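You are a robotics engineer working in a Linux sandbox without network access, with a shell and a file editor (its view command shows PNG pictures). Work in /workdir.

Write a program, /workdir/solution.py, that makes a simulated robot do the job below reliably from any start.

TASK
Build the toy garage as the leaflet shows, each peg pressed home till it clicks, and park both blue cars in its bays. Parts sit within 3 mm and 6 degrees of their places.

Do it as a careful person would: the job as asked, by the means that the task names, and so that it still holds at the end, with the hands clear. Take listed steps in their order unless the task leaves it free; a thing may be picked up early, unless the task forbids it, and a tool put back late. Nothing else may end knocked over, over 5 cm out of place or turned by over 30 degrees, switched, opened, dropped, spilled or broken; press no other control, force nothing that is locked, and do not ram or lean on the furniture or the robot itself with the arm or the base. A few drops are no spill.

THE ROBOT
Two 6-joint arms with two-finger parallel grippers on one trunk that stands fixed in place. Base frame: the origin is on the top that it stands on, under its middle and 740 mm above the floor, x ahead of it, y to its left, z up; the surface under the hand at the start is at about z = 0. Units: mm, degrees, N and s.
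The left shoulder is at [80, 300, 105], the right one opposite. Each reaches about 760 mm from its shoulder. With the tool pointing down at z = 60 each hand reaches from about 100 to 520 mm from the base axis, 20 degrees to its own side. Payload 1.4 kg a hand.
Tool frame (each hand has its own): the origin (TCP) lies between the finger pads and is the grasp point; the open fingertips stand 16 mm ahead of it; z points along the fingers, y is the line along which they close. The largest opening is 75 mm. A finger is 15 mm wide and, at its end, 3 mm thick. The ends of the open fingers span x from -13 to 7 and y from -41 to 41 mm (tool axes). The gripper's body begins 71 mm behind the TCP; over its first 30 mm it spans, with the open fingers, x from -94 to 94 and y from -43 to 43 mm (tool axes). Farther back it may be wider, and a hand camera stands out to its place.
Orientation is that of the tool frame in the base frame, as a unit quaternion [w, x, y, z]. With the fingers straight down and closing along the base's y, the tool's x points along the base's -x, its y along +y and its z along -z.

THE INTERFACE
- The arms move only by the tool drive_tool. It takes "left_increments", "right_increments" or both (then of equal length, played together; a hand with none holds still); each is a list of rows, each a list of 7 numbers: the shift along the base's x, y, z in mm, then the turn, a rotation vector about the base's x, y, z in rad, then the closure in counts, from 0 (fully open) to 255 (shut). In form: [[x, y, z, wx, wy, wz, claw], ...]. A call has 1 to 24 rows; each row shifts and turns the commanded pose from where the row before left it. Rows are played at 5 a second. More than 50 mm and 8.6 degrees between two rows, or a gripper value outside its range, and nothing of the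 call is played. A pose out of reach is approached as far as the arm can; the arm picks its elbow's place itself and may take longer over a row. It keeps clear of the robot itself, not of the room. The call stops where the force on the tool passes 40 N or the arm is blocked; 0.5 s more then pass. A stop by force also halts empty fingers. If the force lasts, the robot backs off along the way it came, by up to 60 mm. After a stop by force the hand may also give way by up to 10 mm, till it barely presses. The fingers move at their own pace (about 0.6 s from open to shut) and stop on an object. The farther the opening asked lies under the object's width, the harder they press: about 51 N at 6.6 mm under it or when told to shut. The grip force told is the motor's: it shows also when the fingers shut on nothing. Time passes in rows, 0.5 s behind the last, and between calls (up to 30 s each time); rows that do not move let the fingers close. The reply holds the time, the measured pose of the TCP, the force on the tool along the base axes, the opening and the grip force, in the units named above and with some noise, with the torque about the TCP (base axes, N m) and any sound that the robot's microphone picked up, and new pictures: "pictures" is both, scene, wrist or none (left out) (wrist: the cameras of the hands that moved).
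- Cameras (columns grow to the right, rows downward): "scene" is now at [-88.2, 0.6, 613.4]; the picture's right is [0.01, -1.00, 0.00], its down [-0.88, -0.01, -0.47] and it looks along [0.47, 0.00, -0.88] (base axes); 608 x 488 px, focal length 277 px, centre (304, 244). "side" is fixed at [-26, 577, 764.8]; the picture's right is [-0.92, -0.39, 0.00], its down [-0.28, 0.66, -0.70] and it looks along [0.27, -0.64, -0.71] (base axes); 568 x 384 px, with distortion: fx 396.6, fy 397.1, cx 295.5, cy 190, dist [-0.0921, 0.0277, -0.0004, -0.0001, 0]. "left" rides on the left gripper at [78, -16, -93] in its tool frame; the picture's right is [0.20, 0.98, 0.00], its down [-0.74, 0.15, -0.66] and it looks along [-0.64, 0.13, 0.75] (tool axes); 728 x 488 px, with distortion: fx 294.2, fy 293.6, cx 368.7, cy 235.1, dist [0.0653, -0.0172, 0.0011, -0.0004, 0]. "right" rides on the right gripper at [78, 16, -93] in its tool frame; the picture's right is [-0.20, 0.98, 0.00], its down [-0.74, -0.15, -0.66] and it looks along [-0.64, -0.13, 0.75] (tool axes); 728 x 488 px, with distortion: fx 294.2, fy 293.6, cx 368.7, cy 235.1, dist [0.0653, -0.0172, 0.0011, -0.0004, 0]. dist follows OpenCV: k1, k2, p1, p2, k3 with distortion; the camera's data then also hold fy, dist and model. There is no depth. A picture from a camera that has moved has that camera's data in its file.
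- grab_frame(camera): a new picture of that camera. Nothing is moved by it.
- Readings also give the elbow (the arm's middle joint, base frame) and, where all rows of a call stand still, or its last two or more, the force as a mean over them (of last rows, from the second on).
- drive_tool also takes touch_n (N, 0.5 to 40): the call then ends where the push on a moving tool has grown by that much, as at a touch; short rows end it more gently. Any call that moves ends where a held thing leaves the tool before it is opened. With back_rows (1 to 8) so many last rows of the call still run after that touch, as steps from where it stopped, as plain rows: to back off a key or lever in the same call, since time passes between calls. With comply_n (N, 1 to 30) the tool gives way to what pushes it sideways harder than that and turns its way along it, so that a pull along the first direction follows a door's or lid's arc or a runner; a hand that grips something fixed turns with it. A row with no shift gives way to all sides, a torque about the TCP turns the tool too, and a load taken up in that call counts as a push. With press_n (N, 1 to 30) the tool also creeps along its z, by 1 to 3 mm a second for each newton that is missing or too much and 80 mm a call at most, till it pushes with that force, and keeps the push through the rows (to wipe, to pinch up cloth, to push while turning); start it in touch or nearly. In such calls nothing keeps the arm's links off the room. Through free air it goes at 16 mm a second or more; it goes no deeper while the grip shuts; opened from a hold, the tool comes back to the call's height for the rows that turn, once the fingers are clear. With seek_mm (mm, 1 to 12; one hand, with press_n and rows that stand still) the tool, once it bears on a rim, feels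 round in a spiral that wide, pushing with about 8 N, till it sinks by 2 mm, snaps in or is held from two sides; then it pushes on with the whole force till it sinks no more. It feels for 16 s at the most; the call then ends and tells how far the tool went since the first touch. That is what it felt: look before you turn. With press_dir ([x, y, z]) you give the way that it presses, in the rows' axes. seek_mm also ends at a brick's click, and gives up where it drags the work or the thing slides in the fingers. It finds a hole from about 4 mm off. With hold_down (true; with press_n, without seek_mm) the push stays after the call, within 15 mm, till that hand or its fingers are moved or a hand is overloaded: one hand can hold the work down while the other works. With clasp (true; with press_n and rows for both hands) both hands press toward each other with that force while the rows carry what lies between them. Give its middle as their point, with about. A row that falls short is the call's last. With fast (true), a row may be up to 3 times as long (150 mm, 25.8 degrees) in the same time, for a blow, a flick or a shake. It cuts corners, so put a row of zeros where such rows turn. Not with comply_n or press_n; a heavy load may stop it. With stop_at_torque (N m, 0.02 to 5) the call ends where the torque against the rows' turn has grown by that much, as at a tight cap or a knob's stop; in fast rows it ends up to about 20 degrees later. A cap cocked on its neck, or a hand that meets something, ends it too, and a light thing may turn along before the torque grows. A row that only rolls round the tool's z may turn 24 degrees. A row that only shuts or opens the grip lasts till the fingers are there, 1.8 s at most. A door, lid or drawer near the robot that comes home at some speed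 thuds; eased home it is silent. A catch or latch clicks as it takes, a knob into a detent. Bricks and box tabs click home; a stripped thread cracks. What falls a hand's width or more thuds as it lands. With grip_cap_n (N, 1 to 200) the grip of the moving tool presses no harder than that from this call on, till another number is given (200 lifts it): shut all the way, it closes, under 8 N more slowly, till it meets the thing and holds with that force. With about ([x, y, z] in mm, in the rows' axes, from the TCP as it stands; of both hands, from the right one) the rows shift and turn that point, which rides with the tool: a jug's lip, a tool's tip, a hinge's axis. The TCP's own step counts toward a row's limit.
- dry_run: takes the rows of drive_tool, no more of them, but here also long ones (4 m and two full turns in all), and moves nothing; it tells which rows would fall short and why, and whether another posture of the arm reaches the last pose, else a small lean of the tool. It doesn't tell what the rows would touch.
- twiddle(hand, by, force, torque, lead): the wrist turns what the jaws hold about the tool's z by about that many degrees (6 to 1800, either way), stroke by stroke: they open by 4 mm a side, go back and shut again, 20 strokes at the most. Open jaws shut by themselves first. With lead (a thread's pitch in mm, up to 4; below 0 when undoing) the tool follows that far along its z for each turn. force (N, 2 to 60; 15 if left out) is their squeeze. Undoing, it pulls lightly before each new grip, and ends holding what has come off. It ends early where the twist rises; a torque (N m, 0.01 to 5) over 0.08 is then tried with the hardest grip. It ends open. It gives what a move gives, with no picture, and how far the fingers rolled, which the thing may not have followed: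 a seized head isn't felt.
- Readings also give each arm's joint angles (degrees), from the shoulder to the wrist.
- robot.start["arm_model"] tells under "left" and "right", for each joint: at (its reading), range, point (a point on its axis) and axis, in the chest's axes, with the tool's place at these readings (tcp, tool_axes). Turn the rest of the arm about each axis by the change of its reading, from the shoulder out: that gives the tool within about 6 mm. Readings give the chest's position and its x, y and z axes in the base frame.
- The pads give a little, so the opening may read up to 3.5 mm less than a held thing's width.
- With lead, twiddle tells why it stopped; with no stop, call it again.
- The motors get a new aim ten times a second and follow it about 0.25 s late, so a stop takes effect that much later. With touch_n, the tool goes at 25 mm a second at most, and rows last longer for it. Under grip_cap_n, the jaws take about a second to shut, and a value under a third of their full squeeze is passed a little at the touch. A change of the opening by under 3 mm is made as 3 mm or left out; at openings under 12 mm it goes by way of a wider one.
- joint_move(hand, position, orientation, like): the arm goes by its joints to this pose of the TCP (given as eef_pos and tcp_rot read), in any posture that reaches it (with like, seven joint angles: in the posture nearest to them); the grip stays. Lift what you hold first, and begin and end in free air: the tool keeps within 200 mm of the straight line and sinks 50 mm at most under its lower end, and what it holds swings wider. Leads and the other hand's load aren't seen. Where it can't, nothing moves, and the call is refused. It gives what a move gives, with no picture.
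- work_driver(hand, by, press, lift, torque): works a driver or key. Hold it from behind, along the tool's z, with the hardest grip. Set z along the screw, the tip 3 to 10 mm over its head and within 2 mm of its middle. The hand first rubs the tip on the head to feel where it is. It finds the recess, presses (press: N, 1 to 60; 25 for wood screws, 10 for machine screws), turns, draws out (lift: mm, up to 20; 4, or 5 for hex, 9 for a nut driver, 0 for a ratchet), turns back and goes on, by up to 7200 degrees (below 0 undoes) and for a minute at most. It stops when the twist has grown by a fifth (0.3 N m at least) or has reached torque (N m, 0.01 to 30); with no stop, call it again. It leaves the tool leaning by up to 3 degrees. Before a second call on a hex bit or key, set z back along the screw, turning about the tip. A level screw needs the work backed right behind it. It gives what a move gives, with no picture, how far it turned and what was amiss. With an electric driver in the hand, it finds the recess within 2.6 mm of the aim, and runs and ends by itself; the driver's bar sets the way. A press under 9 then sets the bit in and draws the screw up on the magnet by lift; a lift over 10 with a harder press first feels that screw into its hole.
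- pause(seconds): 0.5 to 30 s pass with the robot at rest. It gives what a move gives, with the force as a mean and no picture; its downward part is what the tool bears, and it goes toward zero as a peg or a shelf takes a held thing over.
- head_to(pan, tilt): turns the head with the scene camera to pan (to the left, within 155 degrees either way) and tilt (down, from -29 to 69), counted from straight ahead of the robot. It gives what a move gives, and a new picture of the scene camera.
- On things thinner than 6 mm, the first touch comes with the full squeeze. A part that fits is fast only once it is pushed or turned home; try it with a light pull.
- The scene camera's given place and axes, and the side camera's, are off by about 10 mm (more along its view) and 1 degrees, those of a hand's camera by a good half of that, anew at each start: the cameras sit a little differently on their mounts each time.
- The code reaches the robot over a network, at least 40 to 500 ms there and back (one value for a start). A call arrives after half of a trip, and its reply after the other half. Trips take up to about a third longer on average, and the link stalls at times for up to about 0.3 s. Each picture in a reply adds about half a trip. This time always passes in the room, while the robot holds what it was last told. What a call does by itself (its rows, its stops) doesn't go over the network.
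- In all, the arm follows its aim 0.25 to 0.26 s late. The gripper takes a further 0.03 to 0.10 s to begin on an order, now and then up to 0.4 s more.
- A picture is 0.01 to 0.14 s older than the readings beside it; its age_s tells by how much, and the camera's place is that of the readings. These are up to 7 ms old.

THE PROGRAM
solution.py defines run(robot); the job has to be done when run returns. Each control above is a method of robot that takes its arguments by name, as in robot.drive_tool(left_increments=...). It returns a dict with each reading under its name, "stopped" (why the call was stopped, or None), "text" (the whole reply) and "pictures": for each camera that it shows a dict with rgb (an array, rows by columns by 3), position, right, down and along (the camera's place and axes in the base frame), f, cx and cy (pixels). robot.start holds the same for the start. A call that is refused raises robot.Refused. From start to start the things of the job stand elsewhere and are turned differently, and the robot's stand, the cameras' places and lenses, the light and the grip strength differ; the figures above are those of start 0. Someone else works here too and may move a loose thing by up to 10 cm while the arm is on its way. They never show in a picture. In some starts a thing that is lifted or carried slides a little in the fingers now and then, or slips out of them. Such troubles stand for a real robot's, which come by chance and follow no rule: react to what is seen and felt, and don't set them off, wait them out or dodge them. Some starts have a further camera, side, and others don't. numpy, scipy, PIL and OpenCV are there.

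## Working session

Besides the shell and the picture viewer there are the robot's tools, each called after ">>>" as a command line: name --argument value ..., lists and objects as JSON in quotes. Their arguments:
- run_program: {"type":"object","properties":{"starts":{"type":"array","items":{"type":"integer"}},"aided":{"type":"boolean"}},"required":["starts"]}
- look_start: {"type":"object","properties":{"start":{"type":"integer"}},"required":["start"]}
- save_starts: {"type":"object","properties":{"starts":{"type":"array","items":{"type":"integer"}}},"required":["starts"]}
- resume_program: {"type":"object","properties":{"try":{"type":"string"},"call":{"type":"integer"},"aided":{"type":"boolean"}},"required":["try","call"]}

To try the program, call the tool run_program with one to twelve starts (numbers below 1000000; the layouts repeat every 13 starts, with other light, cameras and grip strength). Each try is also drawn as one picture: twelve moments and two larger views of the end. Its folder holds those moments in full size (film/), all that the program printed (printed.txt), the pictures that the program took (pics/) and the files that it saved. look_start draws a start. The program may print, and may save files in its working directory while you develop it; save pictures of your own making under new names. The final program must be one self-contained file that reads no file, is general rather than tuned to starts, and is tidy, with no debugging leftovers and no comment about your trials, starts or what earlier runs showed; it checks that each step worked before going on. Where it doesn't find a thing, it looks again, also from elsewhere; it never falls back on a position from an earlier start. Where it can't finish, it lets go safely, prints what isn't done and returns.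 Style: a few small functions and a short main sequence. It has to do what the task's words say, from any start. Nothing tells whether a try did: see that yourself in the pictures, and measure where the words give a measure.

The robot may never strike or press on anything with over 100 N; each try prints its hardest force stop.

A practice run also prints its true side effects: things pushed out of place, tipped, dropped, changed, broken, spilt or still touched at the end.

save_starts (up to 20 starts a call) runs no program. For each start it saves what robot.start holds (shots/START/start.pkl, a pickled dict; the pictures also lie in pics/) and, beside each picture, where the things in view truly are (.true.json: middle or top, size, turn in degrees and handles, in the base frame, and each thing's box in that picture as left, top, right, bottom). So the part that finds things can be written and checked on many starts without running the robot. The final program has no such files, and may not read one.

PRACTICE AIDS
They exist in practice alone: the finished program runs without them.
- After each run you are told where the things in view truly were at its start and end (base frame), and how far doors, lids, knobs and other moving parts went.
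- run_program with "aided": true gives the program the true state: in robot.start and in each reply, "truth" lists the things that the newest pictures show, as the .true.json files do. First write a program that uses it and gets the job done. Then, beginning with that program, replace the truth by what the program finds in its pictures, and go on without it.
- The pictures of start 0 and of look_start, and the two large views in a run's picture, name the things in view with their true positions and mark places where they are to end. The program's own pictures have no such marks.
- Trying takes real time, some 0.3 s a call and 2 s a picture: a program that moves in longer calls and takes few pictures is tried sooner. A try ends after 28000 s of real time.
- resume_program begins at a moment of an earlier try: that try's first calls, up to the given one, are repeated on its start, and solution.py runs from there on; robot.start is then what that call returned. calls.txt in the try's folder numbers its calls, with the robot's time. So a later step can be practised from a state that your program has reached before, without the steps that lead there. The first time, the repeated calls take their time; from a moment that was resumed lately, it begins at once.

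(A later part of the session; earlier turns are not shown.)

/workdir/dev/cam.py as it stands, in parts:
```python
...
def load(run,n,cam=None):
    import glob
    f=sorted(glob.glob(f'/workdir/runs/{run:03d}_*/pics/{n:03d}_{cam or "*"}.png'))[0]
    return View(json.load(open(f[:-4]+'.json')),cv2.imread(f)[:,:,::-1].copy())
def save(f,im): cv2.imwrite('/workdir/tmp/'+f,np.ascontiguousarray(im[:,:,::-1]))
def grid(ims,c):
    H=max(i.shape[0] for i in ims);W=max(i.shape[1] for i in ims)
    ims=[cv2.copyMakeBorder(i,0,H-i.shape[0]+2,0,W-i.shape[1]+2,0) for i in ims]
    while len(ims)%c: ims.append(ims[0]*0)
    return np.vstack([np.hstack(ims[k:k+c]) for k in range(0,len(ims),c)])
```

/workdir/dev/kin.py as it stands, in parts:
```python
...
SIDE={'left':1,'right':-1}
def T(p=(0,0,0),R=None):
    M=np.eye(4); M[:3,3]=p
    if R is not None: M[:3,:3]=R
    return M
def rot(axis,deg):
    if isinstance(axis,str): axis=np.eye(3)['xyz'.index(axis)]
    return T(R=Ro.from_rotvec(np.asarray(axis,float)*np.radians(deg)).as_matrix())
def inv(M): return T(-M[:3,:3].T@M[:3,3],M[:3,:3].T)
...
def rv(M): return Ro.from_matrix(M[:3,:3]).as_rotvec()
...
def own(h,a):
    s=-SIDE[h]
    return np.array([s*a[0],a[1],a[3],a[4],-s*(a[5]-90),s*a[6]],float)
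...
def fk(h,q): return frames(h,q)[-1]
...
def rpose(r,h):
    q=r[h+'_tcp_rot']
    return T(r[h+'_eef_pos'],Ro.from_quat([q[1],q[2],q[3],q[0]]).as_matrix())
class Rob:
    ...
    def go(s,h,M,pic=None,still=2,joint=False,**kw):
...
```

View /workdir/tmp/m.png

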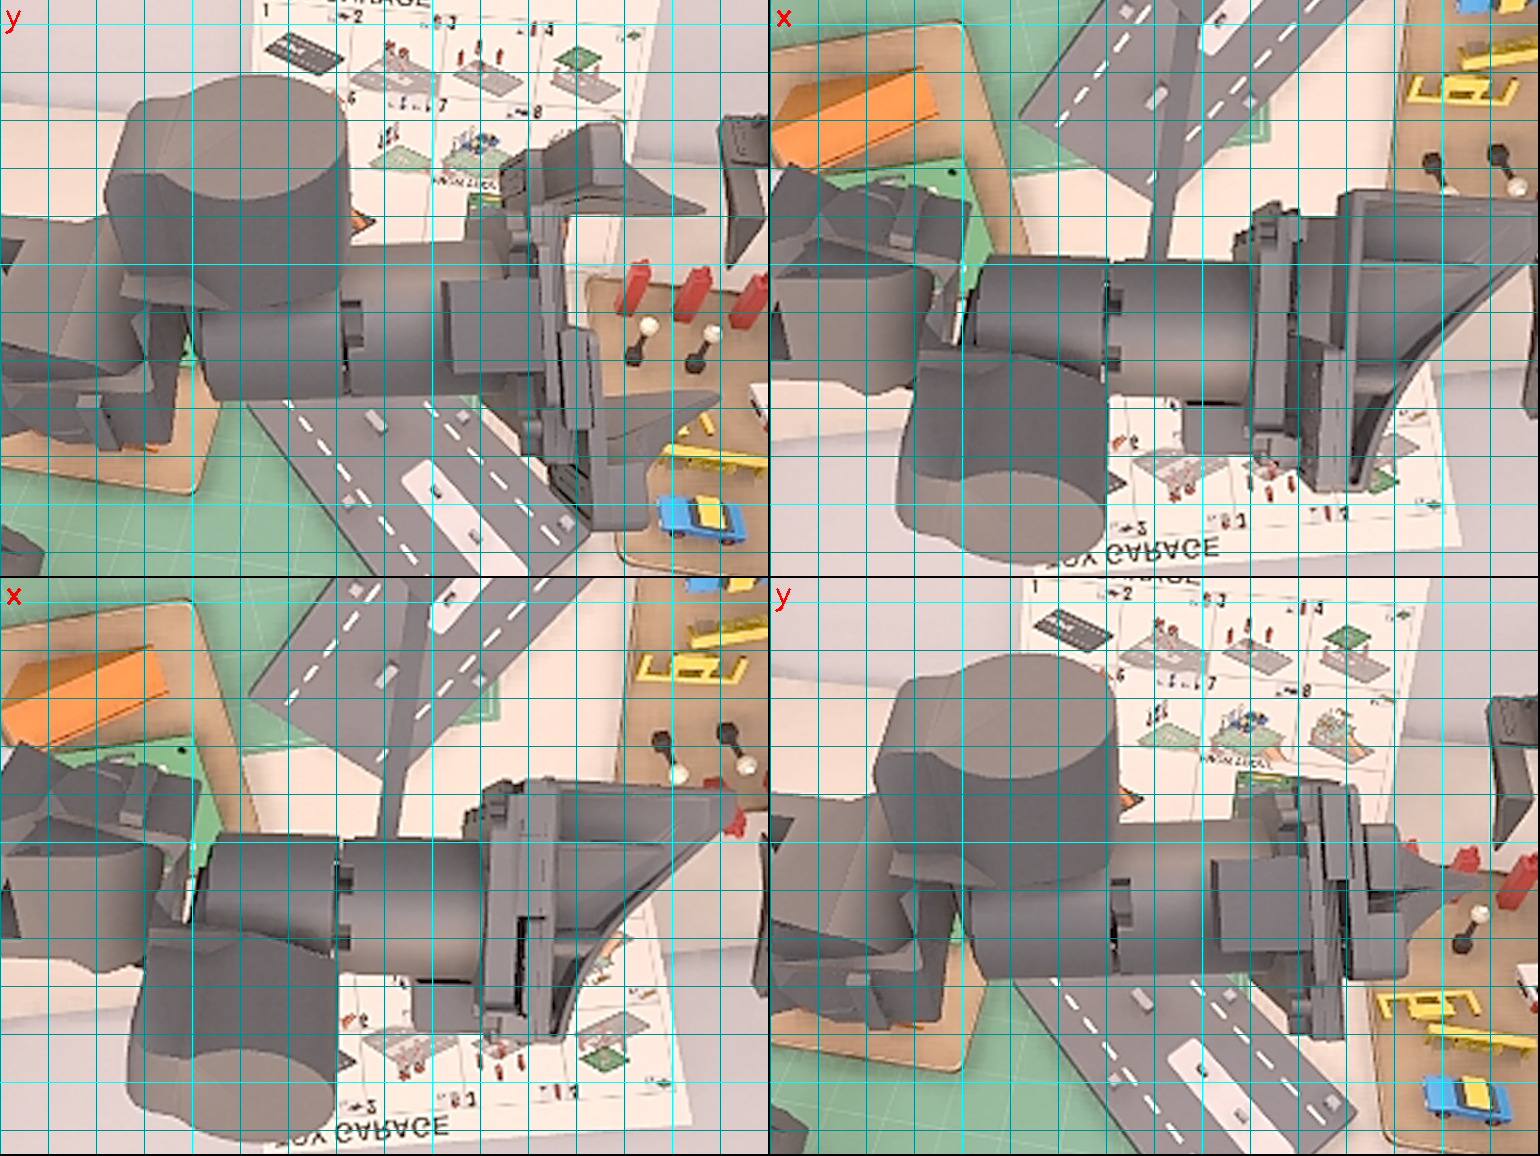

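```bash
cd /workdir
cat > solution.py <<'E'
import sys, pickle
sys.path.insert(0, '/workdir/dev')
from kin import *
def run(robot):
    sys.stdout = open('out.txt', 'w', buffering=1)
    R = Rob(robot); rng = np.random.default_rng(0); out = []
    for h in SIDE:
        R.go(h, T([0, 0, 50]) @ R.cmd[h] @ rot('y', -12), still=0)
    for q0 in ([0, -10, 105, 70, 0, 0], [0, 25, 70, 50, 15, 40]):
        q = {h: np.array(q0, float) for h in SIDE}
        for h in SIDE: R.go(h, fk(h, q[h]), joint=True)
        for k in range(70):
            kw = {}
            n = 1 if k < 35 else 4
            for h in SIDE:
                d = rng.normal(size=6) * rng.choice([.3, .8, 1.3]) - .1 * (q[h] - q0)
                q[h] = q[h] + d; M = fk(h, q[h]); M0 = R.cmd[h]
                kw[h + '_increments'] = [[*map(float, (M[:3, 3] - M0[:3, 3]) / n), *map(float, rv(M @ inv(M0)) / n), 0]] * n + [[0] * 7] * (2 if k % 2 else 0)
                R.cmd[h] = M
            r = robot.drive_tool(**kw)
            r2 = robot.pause(seconds=1) if k % 5 == 0 else r
            out.append({h: (q[h], own(h, r[h + '_joint angles']), rpose(r, h), own(h, r2[h + '_joint angles']), r[h + '_ft_force']) for h in SIDE})
    pickle.dump(out, open('log.pkl', 'wb'))
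E
```

```text
(no output)
```

>>> run_program --starts '[0,11]'

```text
start 0: the program ran to its end; ended at 234 s after 174 calls; force stops 0; side effects: none; picture: runs/008_start0/film.png
truly, at the start (base frame, mm): garage base middle [253.0, -2.0, 12.0], turned 46.0 degrees; parking deck middle [399.0, 291.0, 25.0], turned -90.0 degrees; mini coupe middle [240.0, -250.0, 17.0], turned -90.0 degrees; mini coupe middle [242.0, -386.0, 17.0], turned -132.0 degrees; fuel pump middle [361.0, -336.0, 12.0], turned -78.0 degrees; fuel pump middle [400.0, -392.0, 27.0], turned -90.0 degrees; pillar middle [465.0, -218.0, 45.0], turned -90.0 degrees; pillar middle [465.0, -276.0, 45.0], turned -90.0 degrees; pillar middle [465.0, -334.0, 45.0], turned -90.0 degrees; pillar middle [465.0, -392.0, 45.0], turned -90.0 degrees; garage ramp middle [254.0, 289.0, 45.0], turned -90.0 degrees; lamp post middle [400.0, -218.0, 38.0], turned -90.0 degrees; lamp post middle [400.0, -276.0, 38.0], turned -90.0 degrees; parking sign middle [330.0, -392.0, 36.0], turned -90.0 degrees; railing middle [328.0, -234.0, 9.0], turned 103.0 degrees; railing middle [294.0, -270.0, 16.0], turned -90.0 degrees
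truly, at the end (base frame, mm): garage base middle [253.0, -2.0, 12.0], turned 46.0 degrees; parking deck middle [399.0, 291.0, 25.0], turned -90.0 degrees; mini coupe middle [240.0, -250.0, 17.0], turned -90.0 degrees; mini coupe middle [242.0, -386.0, 17.0], turned -132.0 degrees; fuel pump middle [361.0, -336.0, 12.0], turned -78.0 degrees; fuel pump middle [400.0, -392.0, 27.0], turned -90.0 degrees; pillar middle [465.0, -218.0, 45.0], turned -90.0 degrees; pillar middle [465.0, -276.0, 45.0], turned -90.0 degrees; pillar middle [465.0, -334.0, 45.0], turned -90.0 degrees; pillar middle [465.0, -392.0, 45.0], turned -90.0 degrees; garage ramp middle [254.0, 289.0, 45.0], turned -90.0 degrees; lamp post middle [400.0, -218.0, 38.0], turned -90.0 degrees; lamp post middle [400.0, -276.0, 38.0], turned -90.0 degrees; parking sign middle [330.0, -392.0, 36.0], turned -90.0 degrees; railing middle [328.0, -234.0, 9.0], turned 103.0 degrees; railing middle [294.0, -270.0, 16.0], turned -90.0 degrees

start 11: the program ran to its end; ended at 292 s after 174 calls; force stops 0; side effects: none; picture: runs/008_start11/film.png
truly, at the start (base frame, mm): garage base middle [265.0, -189.0, 12.0], turned 82.0 degrees; parking deck middle [400.0, 90.0, 25.0], turned -90.0 degrees; mini coupe middle [240.0, -450.0, 17.0], turned -90.0 degrees; mini coupe middle [46.0, -577.0, 13.0], turned -137.0 degrees; fuel pump middle [260.0, -362.0, 8.0], turned 91.0 degrees; fuel pump middle [362.0, -535.0, 12.0], turned 145.0 degrees; pillar middle [465.0, -418.0, 45.0], turned -90.0 degrees; pillar middle [465.0, -476.0, 45.0], turned -90.0 degrees; pillar middle [465.0, -534.0, 45.0], turned -90.0 degrees; pillar middle [465.0, -592.0, 45.0], turned -90.0 degrees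; garage ramp middle [243.0, 96.0, 28.0], turned -89.0 degrees; lamp post middle [400.0, -418.0, 38.0], turned -90.0 degrees; lamp post middle [400.0, -476.0, 38.0], turned -90.0 degrees; parking sign middle [330.0, -592.0, 36.0], turned -90.0 degrees; railing middle [360.0, -440.0, 9.0], turned 100.0 degrees; railing middle [127.0, -459.0, 5.0], turned -47.0 degrees
truly, at the end (base frame, mm): garage base middle [265.0, -189.0, 12.0], turned 82.0 degrees; parking deck middle [400.0, 90.0, 25.0], turned -90.0 degrees; mini coupe middle [240.0, -450.0, 17.0], turned -90.0 degrees; mini coupe middle [46.0, -577.0, 13.0], turned -137.0 degrees; fuel pump middle [260.0, -362.0, 8.0], turned 91.0 degrees; fuel pump middle [362.0, -535.0, 12.0], turned 145.0 degrees; pillar middle [465.0, -418.0, 45.0], turned -90.0 degrees; pillar middle [465.0, -476.0, 45.0], turned -90.0 degrees; pillar middle [465.0, -534.0, 45.0], turned -90.0 degrees; pillar middle [465.0, -592.0, 45.0], turned -90.0 degrees; garage ramp middle [243.0, 96.0, 28.0], turned -89.0 degrees; lamp post middle [400.0, -418.0, 38.0], turned -90.0 degrees; lamp post middle [400.0, -476.0, 38.0], turned -90.0 degrees; parking sign middle [330.0, -592.0, 36.0], turned -90.0 degrees; railing middle [360.0, -440.0, 9.0], turned 100.0 degrees; railing middle [127.0, -459.0, 5.0], turned -47.0 degrees
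```

```bash
cd /workdir/dev; cat > t8.py <<'E'
from cam import *
import pickle
rows=[]
for s in (0,11):
  L=pickle.load(open(f'../runs/008_start{s}/log.pkl','rb'))
  for h in (['right'] if s==0 else ['left','right']):
    C=np.array([l[h][0] for l in L]);Q=np.array([l[h][1] for l in L]);Q2=np.array([l[h][3] for l in L])
    print(s,h,'creep',np.abs(Q2-Q)[::5].mean(0),np.abs(Q2-Q)[::5].max(0))
    ims=[]
    for j in range(6):
        im=np.full((250,250,3),255,np.uint8)
        cv2.line(im,(125,0),(125,250),(200,200,200));cv2.line(im,(0,125),(250,125),(200,200,200))
        for g in (-1,-.5,.5,1): cv2.line(im,(0,int(125-g*80)),(250,int(125-g*80)),(225,225,225))
        for k in range(1,len(L)):
            if k==70: continue
            x=C[k,j]-Q2[k-1,j]; y=C[k,j]-Q[k,j]
            cv2.circle(im,(int(125+x*40),int(125-y*80)),2,[(255,0,0),(255,150,0),(0,0,255),(0,180,255)][k//35],-1)
        ims.append(im)
    rows+=ims
save('m.png',grid(rows,6))
E
python3 t8.py
```

```text
0 right creep [0.04 0.02 0.05 0.05 0.01 0.04] [0.1 0.2 0.4 0.9 0.2 0.5]
11 left creep [0.03 0.01 0.04 0.04 0.02 0.03] [0.1 0.1 0.3 0.2 0.2 0.4]
11 right creep [0.04 0.04 0.03 0.06 0.05 0.04] [0.1 0.3 0.1 0.7 0.5 0.2]
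```

View /workdir/tmp/m.png

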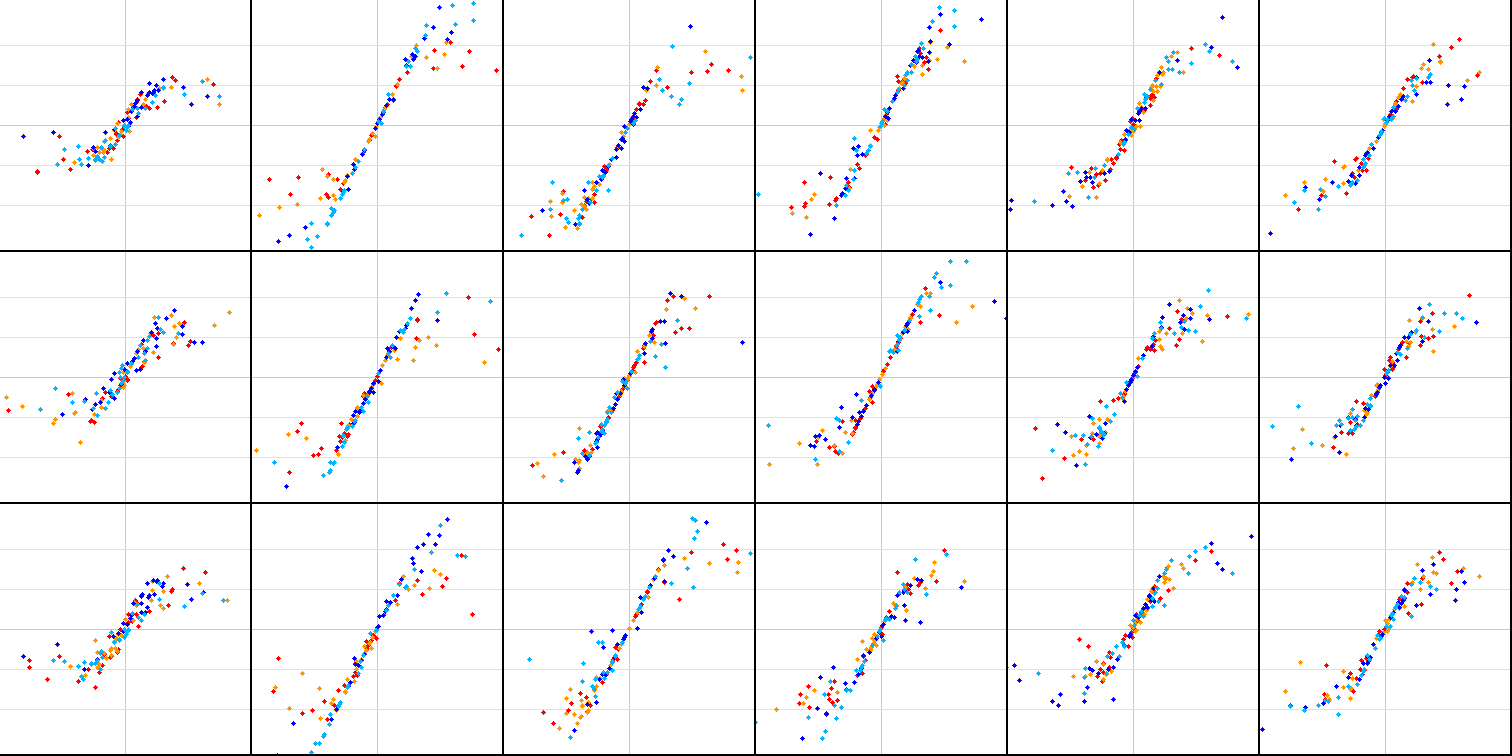

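```bash
cd /workdir && ls && ls dev runs && cat dev/kin.py
```

```text
dev
mont.py
pics
runs
shots
solution.py
start0
tmp
dev:
__pycache__
cam.py
geo.py
kin.py
t1.py
t2.py
t3.py
t4.py
t5.py
t6.py
t7.py
t8.py

runs:
002_start12
003_start0
004_start0
005_start0
005_start11
005_start2
005_start6
006_start0
007_start0
008_start0
008_start11
import numpy as np
from scipy.spatial.transform import Rotation as Ro
np.set_printoptions(precision=2, suppress=True, linewidth=170)
SIDE={'left':1,'right':-1}
def T(p=(0,0,0),R=None):
    M=np.eye(4); M[:3,3]=p
    if R is not None: M[:3,:3]=R
    return M
def rot(axis,deg):
    if isinstance(axis,str): axis=np.eye(3)['xyz'.index(axis)]
    return T(R=Ro.from_rotvec(np.asarray(axis,float)*np.radians(deg)).as_matrix())
def inv(M): return T(-M[:3,:3].T@M[:3,3],M[:3,:3].T)
def app(M,P): return np.asarray(P,float)@M[:3,:3].T+M[:3,3]
def rv(M): return Ro.from_matrix(M[:3,:3]).as_rotvec()
DOWN=rot('y',180)
def tool(p,yaw,pitch=0,roll=0): return T(p)@rot('z',yaw)@rot('y',-pitch)@DOWN@rot('z',roll)
# own joint convention: q=[az, sh, el, wp, wy, roll]; readings -> own
def own(h,a):
    s=-SIDE[h]
    return np.array([s*a[0],a[1],a[3],a[4],-s*(a[5]-90),s*a[6]],float)
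def frames(h,q):
    F=[T([60,300*SIDE[h],0])@rot('z',q[0])]
    F.append(F[-1]@T([20,0,105])@rot('y',q[1]))
    F.append(F[-1]@T([0,0,264])@rot('y',q[2]-90))
    F.append(F[-1]@T([245,0,60])@rot('y',q[3]))
    F.append(F[-1]@T([74,0,0])@rot('z',q[4]))
    F.append(F[-1]@rot('x',q[5]))
    F.append(F[-1]@T([166.3,0,-44])@rot('y',90))
    return F
def fk(h,q): return frames(h,q)[-1]
def ik(h,M):
    x,z=M[:3,0],M[:3,2]
    W=M[:3,3]-44*x-166.3*z-[60,300*SIDE[h],105]
    az=np.arctan2(W[1],W[0]); c,s=np.cos(az),np.sin(az)
    zr,zt=c*z[0]+s*z[1],-s*z[0]+c*z[1]
    wy=np.arcsin(np.clip(zt,-1,1)); ph=np.arctan2(-z[2],zr)
    r=np.hypot(W[0],W[1])-20-74*np.cos(ph); hh=W[2]+74*np.sin(ph)
    L2=np.hypot(245,60); d=np.hypot(r,hh)
    ce=(d*d-264**2-L2**2)/(2*264*L2)
    if abs(ce)>1: return None
    e=np.arccos(ce)
    sh=np.arctan2(r,hh)-np.arctan2(L2*np.sin(e),264+L2*ce)
    el=e+np.arctan2(60,245)
    wp=ph-(sh+el-np.pi/2)
    q=np.degrees([az,sh,el,wp,wy,0])
    R=frames(h,q)[-1][:3,:3]
    q[5]=np.degrees(np.arctan2(R[:,1]@x,R[:,0]@x))
    return q
def ok(h,q,m=3):
    return q is not None and abs(q[0])<145 and -88+m<q[1]<118-m and 20<q[2]<175-m and abs(q[3])<88-m and abs(q[4])<88-m and abs(q[5])<118-m
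def rpose(r,h):
    q=r[h+'_tcp_rot']
    return T(r[h+'_eef_pos'],Ro.from_quat([q[1],q[2],q[3],q[0]]).as_matrix())
class Rob:
    def __init__(s,robot):
        s.robot=robot; s.r=robot.start; s.cmd={h:rpose(s.r,h) for h in SIDE}; s.claw={h:0 for h in SIDE}; s.log=[]
    def go(s,h,M,pic=None,still=2,joint=False,**kw):
        q1=ik(h,M)
        if not ok(h,q1): print('UNREACHABLE',M[:3,3],q1); return None
        M0=s.cmd[h]
        if joint:
            q0=ik(h,M0); n=1
            while True:
                path=[fk(h,q0+(q1-q0)*k/n) for k in range(n+1)]
                if all(np.linalg.norm(a[:3,3]-b[:3,3])<40 and np.linalg.norm(rv(b@inv(a)))<0.14 for a,b in zip(path,path[1:])): break
                n+=1
            rows=[[*(b[:3,3]-a[:3,3]),*rv(b@inv(a)),s.claw[h]] for a,b in zip(path,path[1:])]
        else:
            d=M[:3,3]-M0[:3,3]; w=rv(M@inv(M0))
            n=int(max(1,np.ceil(np.linalg.norm(d)/30),np.ceil(np.linalg.norm(w)/0.12)))
            rows=[[*(d/n),*(w/n),s.claw[h]]]*n
        rows=rows+[[0]*6+[s.claw[h]]]*still
        while rows:
            k=dict(kw)
            if len(rows)<=24 and pic: k['pictures']=pic
            r=s.robot.drive_tool(**{h+'_increments':[[float(x) for x in a] for a in rows[:24]]},**k)
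            rows=rows[24:]
            if r['stopped']: break
        s.cmd[h]=M; s.r=r; m=rpose(r,h)
        print(h,'cmd',M[:3,3],'err',m[:3,3]-M[:3,3],np.degrees(rv(m@inv(M))),r[h+'_ft_force'],own(h,r[h+'_joint angles']),r[h+'_gripper_width'],r['stopped'],r['clock'])
        r['hand']=h; r['cmd']=M; s.log.append(r)
        return r
if __name__=='__main__':
    import pickle
    for r in pickle.load(open('/workdir/runs/003_start0/log.pkl','rb'))[:5]+[pickle.load(open('/workdir/shots/9/start.pkl','rb'))]:
        for h in SIDE:
            q=own(h,r[h+'_joint angles']); M=rpose(r,h); F=fk(h,q)
            print(h,q,ik(h,M),F[:3,3]-M[:3,3],np.degrees(rv(F@inv(M))))
```

```bash
cd /workdir && cat dev/cam.py && cat dev/geo.py && cat solution.py
```

```text
import json, cv2
from kin import *
class View:
    def __init__(s,d,rgb=None):
        s.rgb=d['rgb'] if rgb is None else rgb
        r,dn,a=[np.array(d[k],float) for k in ('right','down','along')]
        U,_,Vt=np.linalg.svd(np.c_[r,dn,a]); s.pose=T(d['position'],U@Vt); s.read=s.pose.copy()
        s.f=np.array([d['f'],d.get('fy',d['f'])]); s.c=np.array([d['cx'],d['cy']]); s.dist=np.array(d.get('dist',[0]*5),float)
        s.K=np.array([[s.f[0],0,s.c[0]],[0,s.f[1],s.c[1]],[0,0,1]])
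    def pc(s,P):
        x,y=P[...,0]/P[...,2],P[...,1]/P[...,2]; k1,k2,p1,p2,k3=s.dist; r=np.minimum(x*x+y*y,3)
        g=1+r*(k1+r*k2)
        return np.stack([x*g+2*p1*x*y+p2*(r+2*x*x),y*g+p1*(r+2*y*y)+2*p2*x*y],-1)*s.f+s.c
    def proj(s,P): return s.pc(app(inv(s.pose),P))
    def rays(s,uv):
        n=cv2.undistortPointsIter(np.array(uv,float).reshape(-1,1,2),s.K,s.dist,None,None,(3,30,1e-8)).reshape(-1,2)
        return np.c_[n,np.ones(len(n))]@s.pose[:3,:3].T
    def onz(s,uv,z):
        d=s.rays(uv); o=s.pose[:3,3]
        return o+d*((z-o[2])/d[:,2])[:,None]
    def rect(s,M,x0,x1,y0,y1,k=4):
        X,Y=np.meshgrid(np.arange(x0,x1,1/k),np.arange(y1,y0,-1/k))
        uv=s.proj(app(M,np.stack([X,Y,0*X],-1))).astype(np.float32)
        return cv2.remap(s.rgb,uv[...,0],uv[...,1],cv2.INTER_CUBIC)
def load(run,n,cam=None):
    import glob
    f=sorted(glob.glob(f'/workdir/runs/{run:03d}_*/pics/{n:03d}_{cam or "*"}.png'))[0]
    return View(json.load(open(f[:-4]+'.json')),cv2.imread(f)[:,:,::-1].copy())
def save(f,im): cv2.imwrite('/workdir/tmp/'+f,np.ascontiguousarray(im[:,:,::-1]))
def grid(ims,c):
    H=max(i.shape[0] for i in ims);W=max(i.shape[1] for i in ims)
    ims=[cv2.copyMakeBorder(i,0,H-i.shape[0]+2,0,W-i.shape[1]+2,0) for i in ims]
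    while len(ims)%c: ims.append(ims[0]*0)
    return np.vstack([np.hstack(ims[k:k+c]) for k in range(0,len(ims),c)])
"""dev only: parametric models + bundle adjustment to measure part geometry"""
from cam import *
from scipy.spatial import ConvexHull
from scipy.optimize import least_squares
from scipy.ndimage import map_coordinates
def box(x0,x1,y0,y1,z0,z1): return [(x,y,z) for x in (x0,x1) for y in (y0,y1) for z in (z0,z1)]
def cbox(x,y,w,d,z0,z1): return box(x-w/2,x+w/2,y-d/2,y+d/2,z0,z1)
def lathe(prof,n=24,x=0,y=0): return [(x+r*np.cos(a),y+r*np.sin(a),z) for r,z in prof for a in np.arange(n)*2*np.pi/n]
def topo(V):
    V=np.array(V,float); H=ConvexHull(V); E=[]
    for i,nb in enumerate(H.neighbors):
        for j in nb:
            if j>i and H.equations[i,:3]@H.equations[j,:3]<0.9999:
                a,b=set(H.simplices[i])&set(H.simplices[j]); E.append((a,b,H.equations[i,:3],H.equations[j,:3]))
    eq=np.unique(H.equations.round(4),axis=0)
    return E,eq
class PM:
    """fn(p)-> list of (verts, bevel, kind)"""
    def __init__(s,fn,p,step=1.5): s.fn=fn; s.p=dict(p); s.step=step; s.build()
    def verts(s,p): return np.concatenate([np.array(x[0],float) for x in s.fn(p)])
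    def build(s):
        A=[];s.eqs=[];off=0
        for k,(V,bev,kind) in enumerate(s.fn(s.p)):
            V=np.array(V,float);E,eq=topo(V)
            if kind!='decal': s.eqs.append(eq)
            for a,b,n1,n2 in E:
                L=np.linalg.norm(V[a]-V[b])
                if L<0.4: continue
                n=max(1,int(L/s.step))
                for t in (np.arange(n)+.5)/n:
                    if n>2 and min(t,1-t)*L<1.0: continue
                    A.append((off+a,off+b,t,*n1,*n2,bev,k,kind=='decal'))
            off+=len(V)
        A=np.array(A,float); s.a,s.b=A[:,0].astype(int),A[:,1].astype(int); s.t=A[:,2:3]; s.n1=A[:,3:6]; s.n2=A[:,6:9]; s.bev=A[:,9]; s.k=A[:,10]; s.dec=A[:,11]>0
    def pts(s,V,i): return V[s.a[i]]*(1-s.t[i])+V[s.b[i]]*s.t[i]
def hidden(P,c,eqs,eps=0.15):
    out=np.zeros(len(P),bool); D=P-c; L=np.linalg.norm(D,axis=1); D=D/L[:,None]
    for eq in eqs:
        den=D@eq[:,:3].T; num=-(eq[:,:3]@c+eq[:,3]+0.03)
        t=num/np.where(np.abs(den)<1e-9,1e-9,den)
        tin=np.where(den<0,t,-1e9).max(1); tout=np.where(den>=0,t,1e9).min(1)
        out|=(tin<tout)&(tin<L-eps)&(tout>0)
    return out
def samples(m,M,v,others=()):
    V=m.verts(m.p); c=app(inv(M),v.pose[:3,3]); i=np.arange(len(m.a)); P=m.pts(V,i); d=c-P; d/=np.linalg.norm(d,axis=1)[:,None]
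    f1,f2=(m.n1*d).sum(1),(m.n2*d).sum(1); cs=(m.n1*m.n2).sum(1)
    sil=(f1*f2<0); use=sil|((f1>0.15)&(f2>0.15)&(cs<0.8)&~m.dec)
    tan=V[m.b]-V[m.a]; tan/=np.linalg.norm(tan,axis=1)[:,None]
    mid=m.n1+m.n2; mid/=np.linalg.norm(mid,axis=1)[:,None]+1e-9
    nn=np.cross(tan,d); nn/=np.linalg.norm(nn,axis=1)[:,None]+1e-9; nn*=np.sign((nn*mid).sum(1))[:,None]
    nn=np.where(sil[:,None],nn,mid)
    sh=m.bev[:,None]*(nn-(m.n1+m.n2)/(1+cs[:,None]+1e-9))
    use&=~hidden(P,c,m.eqs)
    W=app(M,P)
    for m2,M2 in others: use&=~hidden(app(inv(M2),W),app(inv(M2),v.pose[:3,3]),m2.eqs)
    Pc=app(inv(v.pose)@M,P+sh); use&=Pc[:,2]>20
    uv=v.pc(Pc); t2=v.pc(app(inv(v.pose)@M,P+sh+tan*.1))-uv; t2/=np.linalg.norm(t2,axis=1)[:,None]+1e-12
    H,Wd=v.rgb.shape[:2]; use&=(uv[:,0]>6)&(uv[:,0]<Wd-7)&(uv[:,1]>6)&(uv[:,1]<H-7)
    if hasattr(v,'mask'): use&=~v.mask[np.clip(uv[:,1],0,H-1).astype(int),np.clip(uv[:,0],0,Wd-1).astype(int)]
    i=i[use]; return i,sh[i],uv[i],t2[i]@[[0,1],[-1,0]],sil[i]
def search(v,uv,n,R,thr=6):
    if not hasattr(v,'img'): v.img=v.rgb.astype(np.float32)
    s=np.arange(-R-1,R+1.01,.5); t=n@[[0,-1],[1,0]]; pr=0
    for o in (-1,0,1):
        X=(uv[:,None]+n[:,None]*s[None,:,None]+o*t[:,None]).astype(np.float32)
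        pr=pr+cv2.remap(v.img,X[...,0],X[...,1],cv2.INTER_CUBIC)/3
    g=np.linalg.norm(pr[:,2:]-pr[:,:-2],axis=2); s=s[1:-1]
    pk=(g[:,1:-1]>g[:,:-2])&(g[:,1:-1]>=g[:,2:])&(g[:,1:-1]>thr)
    sc=np.where(pk,np.sqrt(g[:,1:-1])*np.exp(-.5*(s[1:-1]/(R*.7))**2),0); j=sc.argmax(1)+1; r=np.arange(len(uv))
    a,b,c=g[r,j-1],g[r,j],g[r,j+1]; ds=.25*(a-c)/(a-2*b+c-1e-9)
    return s[j]+np.clip(ds,-.5,.5),np.where(sc.max(1)>0,np.minimum(1,b/40),0)
def twist(x): return T(x[:3],Ro.from_rotvec(np.radians(x[3:6])).as_matrix())
def bundle(objs,views,free,R,camsig=(10,3),show=True,occl=True,scale=.4):
    """objs: list of dict(m,M,sig(6),M0); free: list of (model,key)"""
    obs=[]
    for vi,v in enumerate(views):
        for oi,o in enumerate(objs):
            if 'only' in o and vi not in o['only']: continue
            i,sh,uv,n,sil=samples(o['m'],o['M'],v,[(q['m'],q['M']) for q in objs if q is not o and occl])
            if len(i)<5: continue
            d,w=search(v,uv,n,R); w=w*np.where(sil,1,.5); k=w>0
            obs.append((vi,oi,i[k],sh[k],uv[k]+n[k]*d[k,None],n[k],np.sqrt(w[k])))
    nv,no=len(views),len(objs); ms=list({id(o['m']):o['m'] for o in objs}.values())
    def unpack(x):
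        C=[v.pose@twist(x[6*k:6*k+6]) for k,v in enumerate(views)]; O=[o['M']@twist(x[6*(nv+k):6*(nv+k)+6]) for k,o in enumerate(objs)]
        P={id(m):dict(m.p) for m in ms}
        for (m,key),d in zip(free,x[6*(nv+no):]): P[id(m)][key]+=d
        return C,O,P
    def dif(A,B): D=inv(A)@B; return np.r_[D[:3,3],np.degrees(rv(D))]
    def res(x):
        C,O,P=unpack(x); V={id(m):m.verts(P[id(m)]) for m in ms}; r=[]
        for vi,oi,i,sh,uv,n,w in obs:
            m=objs[oi]['m']; r.append(((views[vi].pc(app(inv(C[vi])@O[oi],m.pts(V[id(m)],i)+sh))-uv)*n).sum(1))
        pr=[dif(v.read,c)/np.repeat(camsig,3) for v,c in zip(views,C)]+[dif(o['M0'],M)/o['sig'] for o,M in zip(objs,O)]+[x[6*(nv+no):]/1.]
        return np.concatenate(r),np.concatenate(pr)
    x=np.zeros(6*(nv+no)+len(free)); w0=np.concatenate([o[-1] for o in obs]); r0,p0=res(x)
    J=[];Jp=[]
    for k in range(len(x)):
        e=x.copy(); e[k]=1e-3; r,p=res(e); J.append((r-r0)/1e-3); Jp.append((p-p0)/1e-3)
    J=np.array(J).T;Jp=np.array(Jp).T
    for it in range(12):
        r=r0+J@x; sc=max(scale,R/2*.7**it); w=w0**2/(1+(r/sc)**2)**1.5
        x=-np.linalg.solve(J.T@(J*w[:,None])+Jp.T@Jp,J.T@(w*r0)+Jp.T@p0)
    C,O,P=unpack(x)
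    for v,c in zip(views,C): v.pose=c
    for o,M in zip(objs,O): o['M']=M
    for m in ms:
        m.p=P[id(m)]
        if free: m.build()
    if show: print('R',R,'n',len(r),'med',np.median(np.abs(r)).round(3))
def draw(v,objs,k=2,crop=None,dot=1):
    im=cv2.resize(v.rgb,None,fx=k,fy=k,interpolation=cv2.INTER_CUBIC)
    for o in objs:
        for u in samples(o['m'],o['M'],v,[(q['m'],q['M']) for q in objs if q is not o])[2]:
            cv2.circle(im,tuple(np.round((u+.5)*k-.5).astype(int)),dot,(0,255,255),-1)
    return im if crop is None else im[crop[1]*k:crop[3]*k,crop[0]*k:crop[2]*k]
def fingermask(v):
    g=cv2.GaussianBlur(v.rgb,(0,0),1).max(2)<70; g[:150]=0; g[440:]=1
    n,l=cv2.connectedComponents(g.astype(np.uint8)); v.mask=cv2.dilate((l==l[-1,360]).astype(np.uint8),np.ones((9,9)))>0
def FM(v,h):
    m=np.zeros(v.rgb.shape[:2],np.uint8)
    P=[np.array([(287,218),(305,240),(315,488),(100,488),(120,440)]),np.array([(452,190),(475,195),(660,375),(660,488),(490,488)]),np.array([(100,400),(660,400),(660,488),(100,488)])]
    for p in P: cv2.fillPoly(m,[p if h=='right' else np.c_[735-p[:,0],p[:,1]-4]],1)
    v.mask=cv2.dilate(m,np.ones((15,15)))>0
def peg(x,y,w,d,z0,z1,c,ch): return cbox(x,y,w,d,z0,z1-ch)+cbox(x,y,w-2*c,d-2*c,z1-1e-3,z1)[1::2]
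def base(p):
    z=p['z']; S=[(cbox(0,0,280,170,0,z),p['bev'],'')]
    for k in range(9):
        for s in (-1,1): S.append((cbox(p['d0']+k*p['dp'],s*p['dy'],p['dl'],p['dw'],z,z+.01),0,'decal'))
    S.append(([(p['ix']+sx*(p['il']/2-4)+4*np.cos(a),sy*(p['iw']/2-4)+4*np.sin(a),zz) for sx in (-1,1) for sy in (-1,1) for a in np.arange(12)*np.pi/6 for zz in (z,z+.01)],0,'decal'))
    for x in (p['px0'],p['px1']):
        for s in (-1,1): S.append((peg(x,s*p['py'],p['pw'],p['pw'],z,p['pz'],p['c'],p['ch']),0,''))
    for x in (p['fx0'],p['fx1']): S.append((peg(x,0,p['fw'],p['fd'],z,p['fz'],p['c'],p['ch']),0,''))
    S.append((peg(p['rx'],0,p['rw'],p['rd'],z,p['rz'],p['c'],p['ch']),0,''))
    return S
import sys, pickle
sys.path.insert(0, '/workdir/dev')
from kin import *
def run(robot):
    sys.stdout = open('out.txt', 'w', buffering=1)
    R = Rob(robot); rng = np.random.default_rng(0); out = []
    for h in SIDE:
        R.go(h, T([0, 0, 50]) @ R.cmd[h] @ rot('y', -12), still=0)
    for q0 in ([0, -10, 105, 70, 0, 0], [0, 25, 70, 50, 15, 40]):
        q = {h: np.array(q0, float) for h in SIDE}
        for h in SIDE: R.go(h, fk(h, q[h]), joint=True)
        for k in range(70):
            kw = {}
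            n = 1 if k < 35 else 4
            for h in SIDE:
                d = rng.normal(size=6) * rng.choice([.3, .8, 1.3]) - .1 * (q[h] - q0)
                q[h] = q[h] + d; M = fk(h, q[h]); M0 = R.cmd[h]
                kw[h + '_increments'] = [[*map(float, (M[:3, 3] - M0[:3, 3]) / n), *map(float, rv(M @ inv(M0)) / n), 0]] * n + [[0] * 7] * (2 if k % 2 else 0)
                R.cmd[h] = M
            r = robot.drive_tool(**kw)
            r2 = robot.pause(seconds=1) if k % 5 == 0 else r
            out.append({h: (q[h], own(h, r[h + '_joint angles']), rpose(r, h), own(h, r2[h + '_joint angles']), r[h + '_ft_force']) for h in SIDE})
    pickle.dump(out, open('log.pkl', 'wb'))
```

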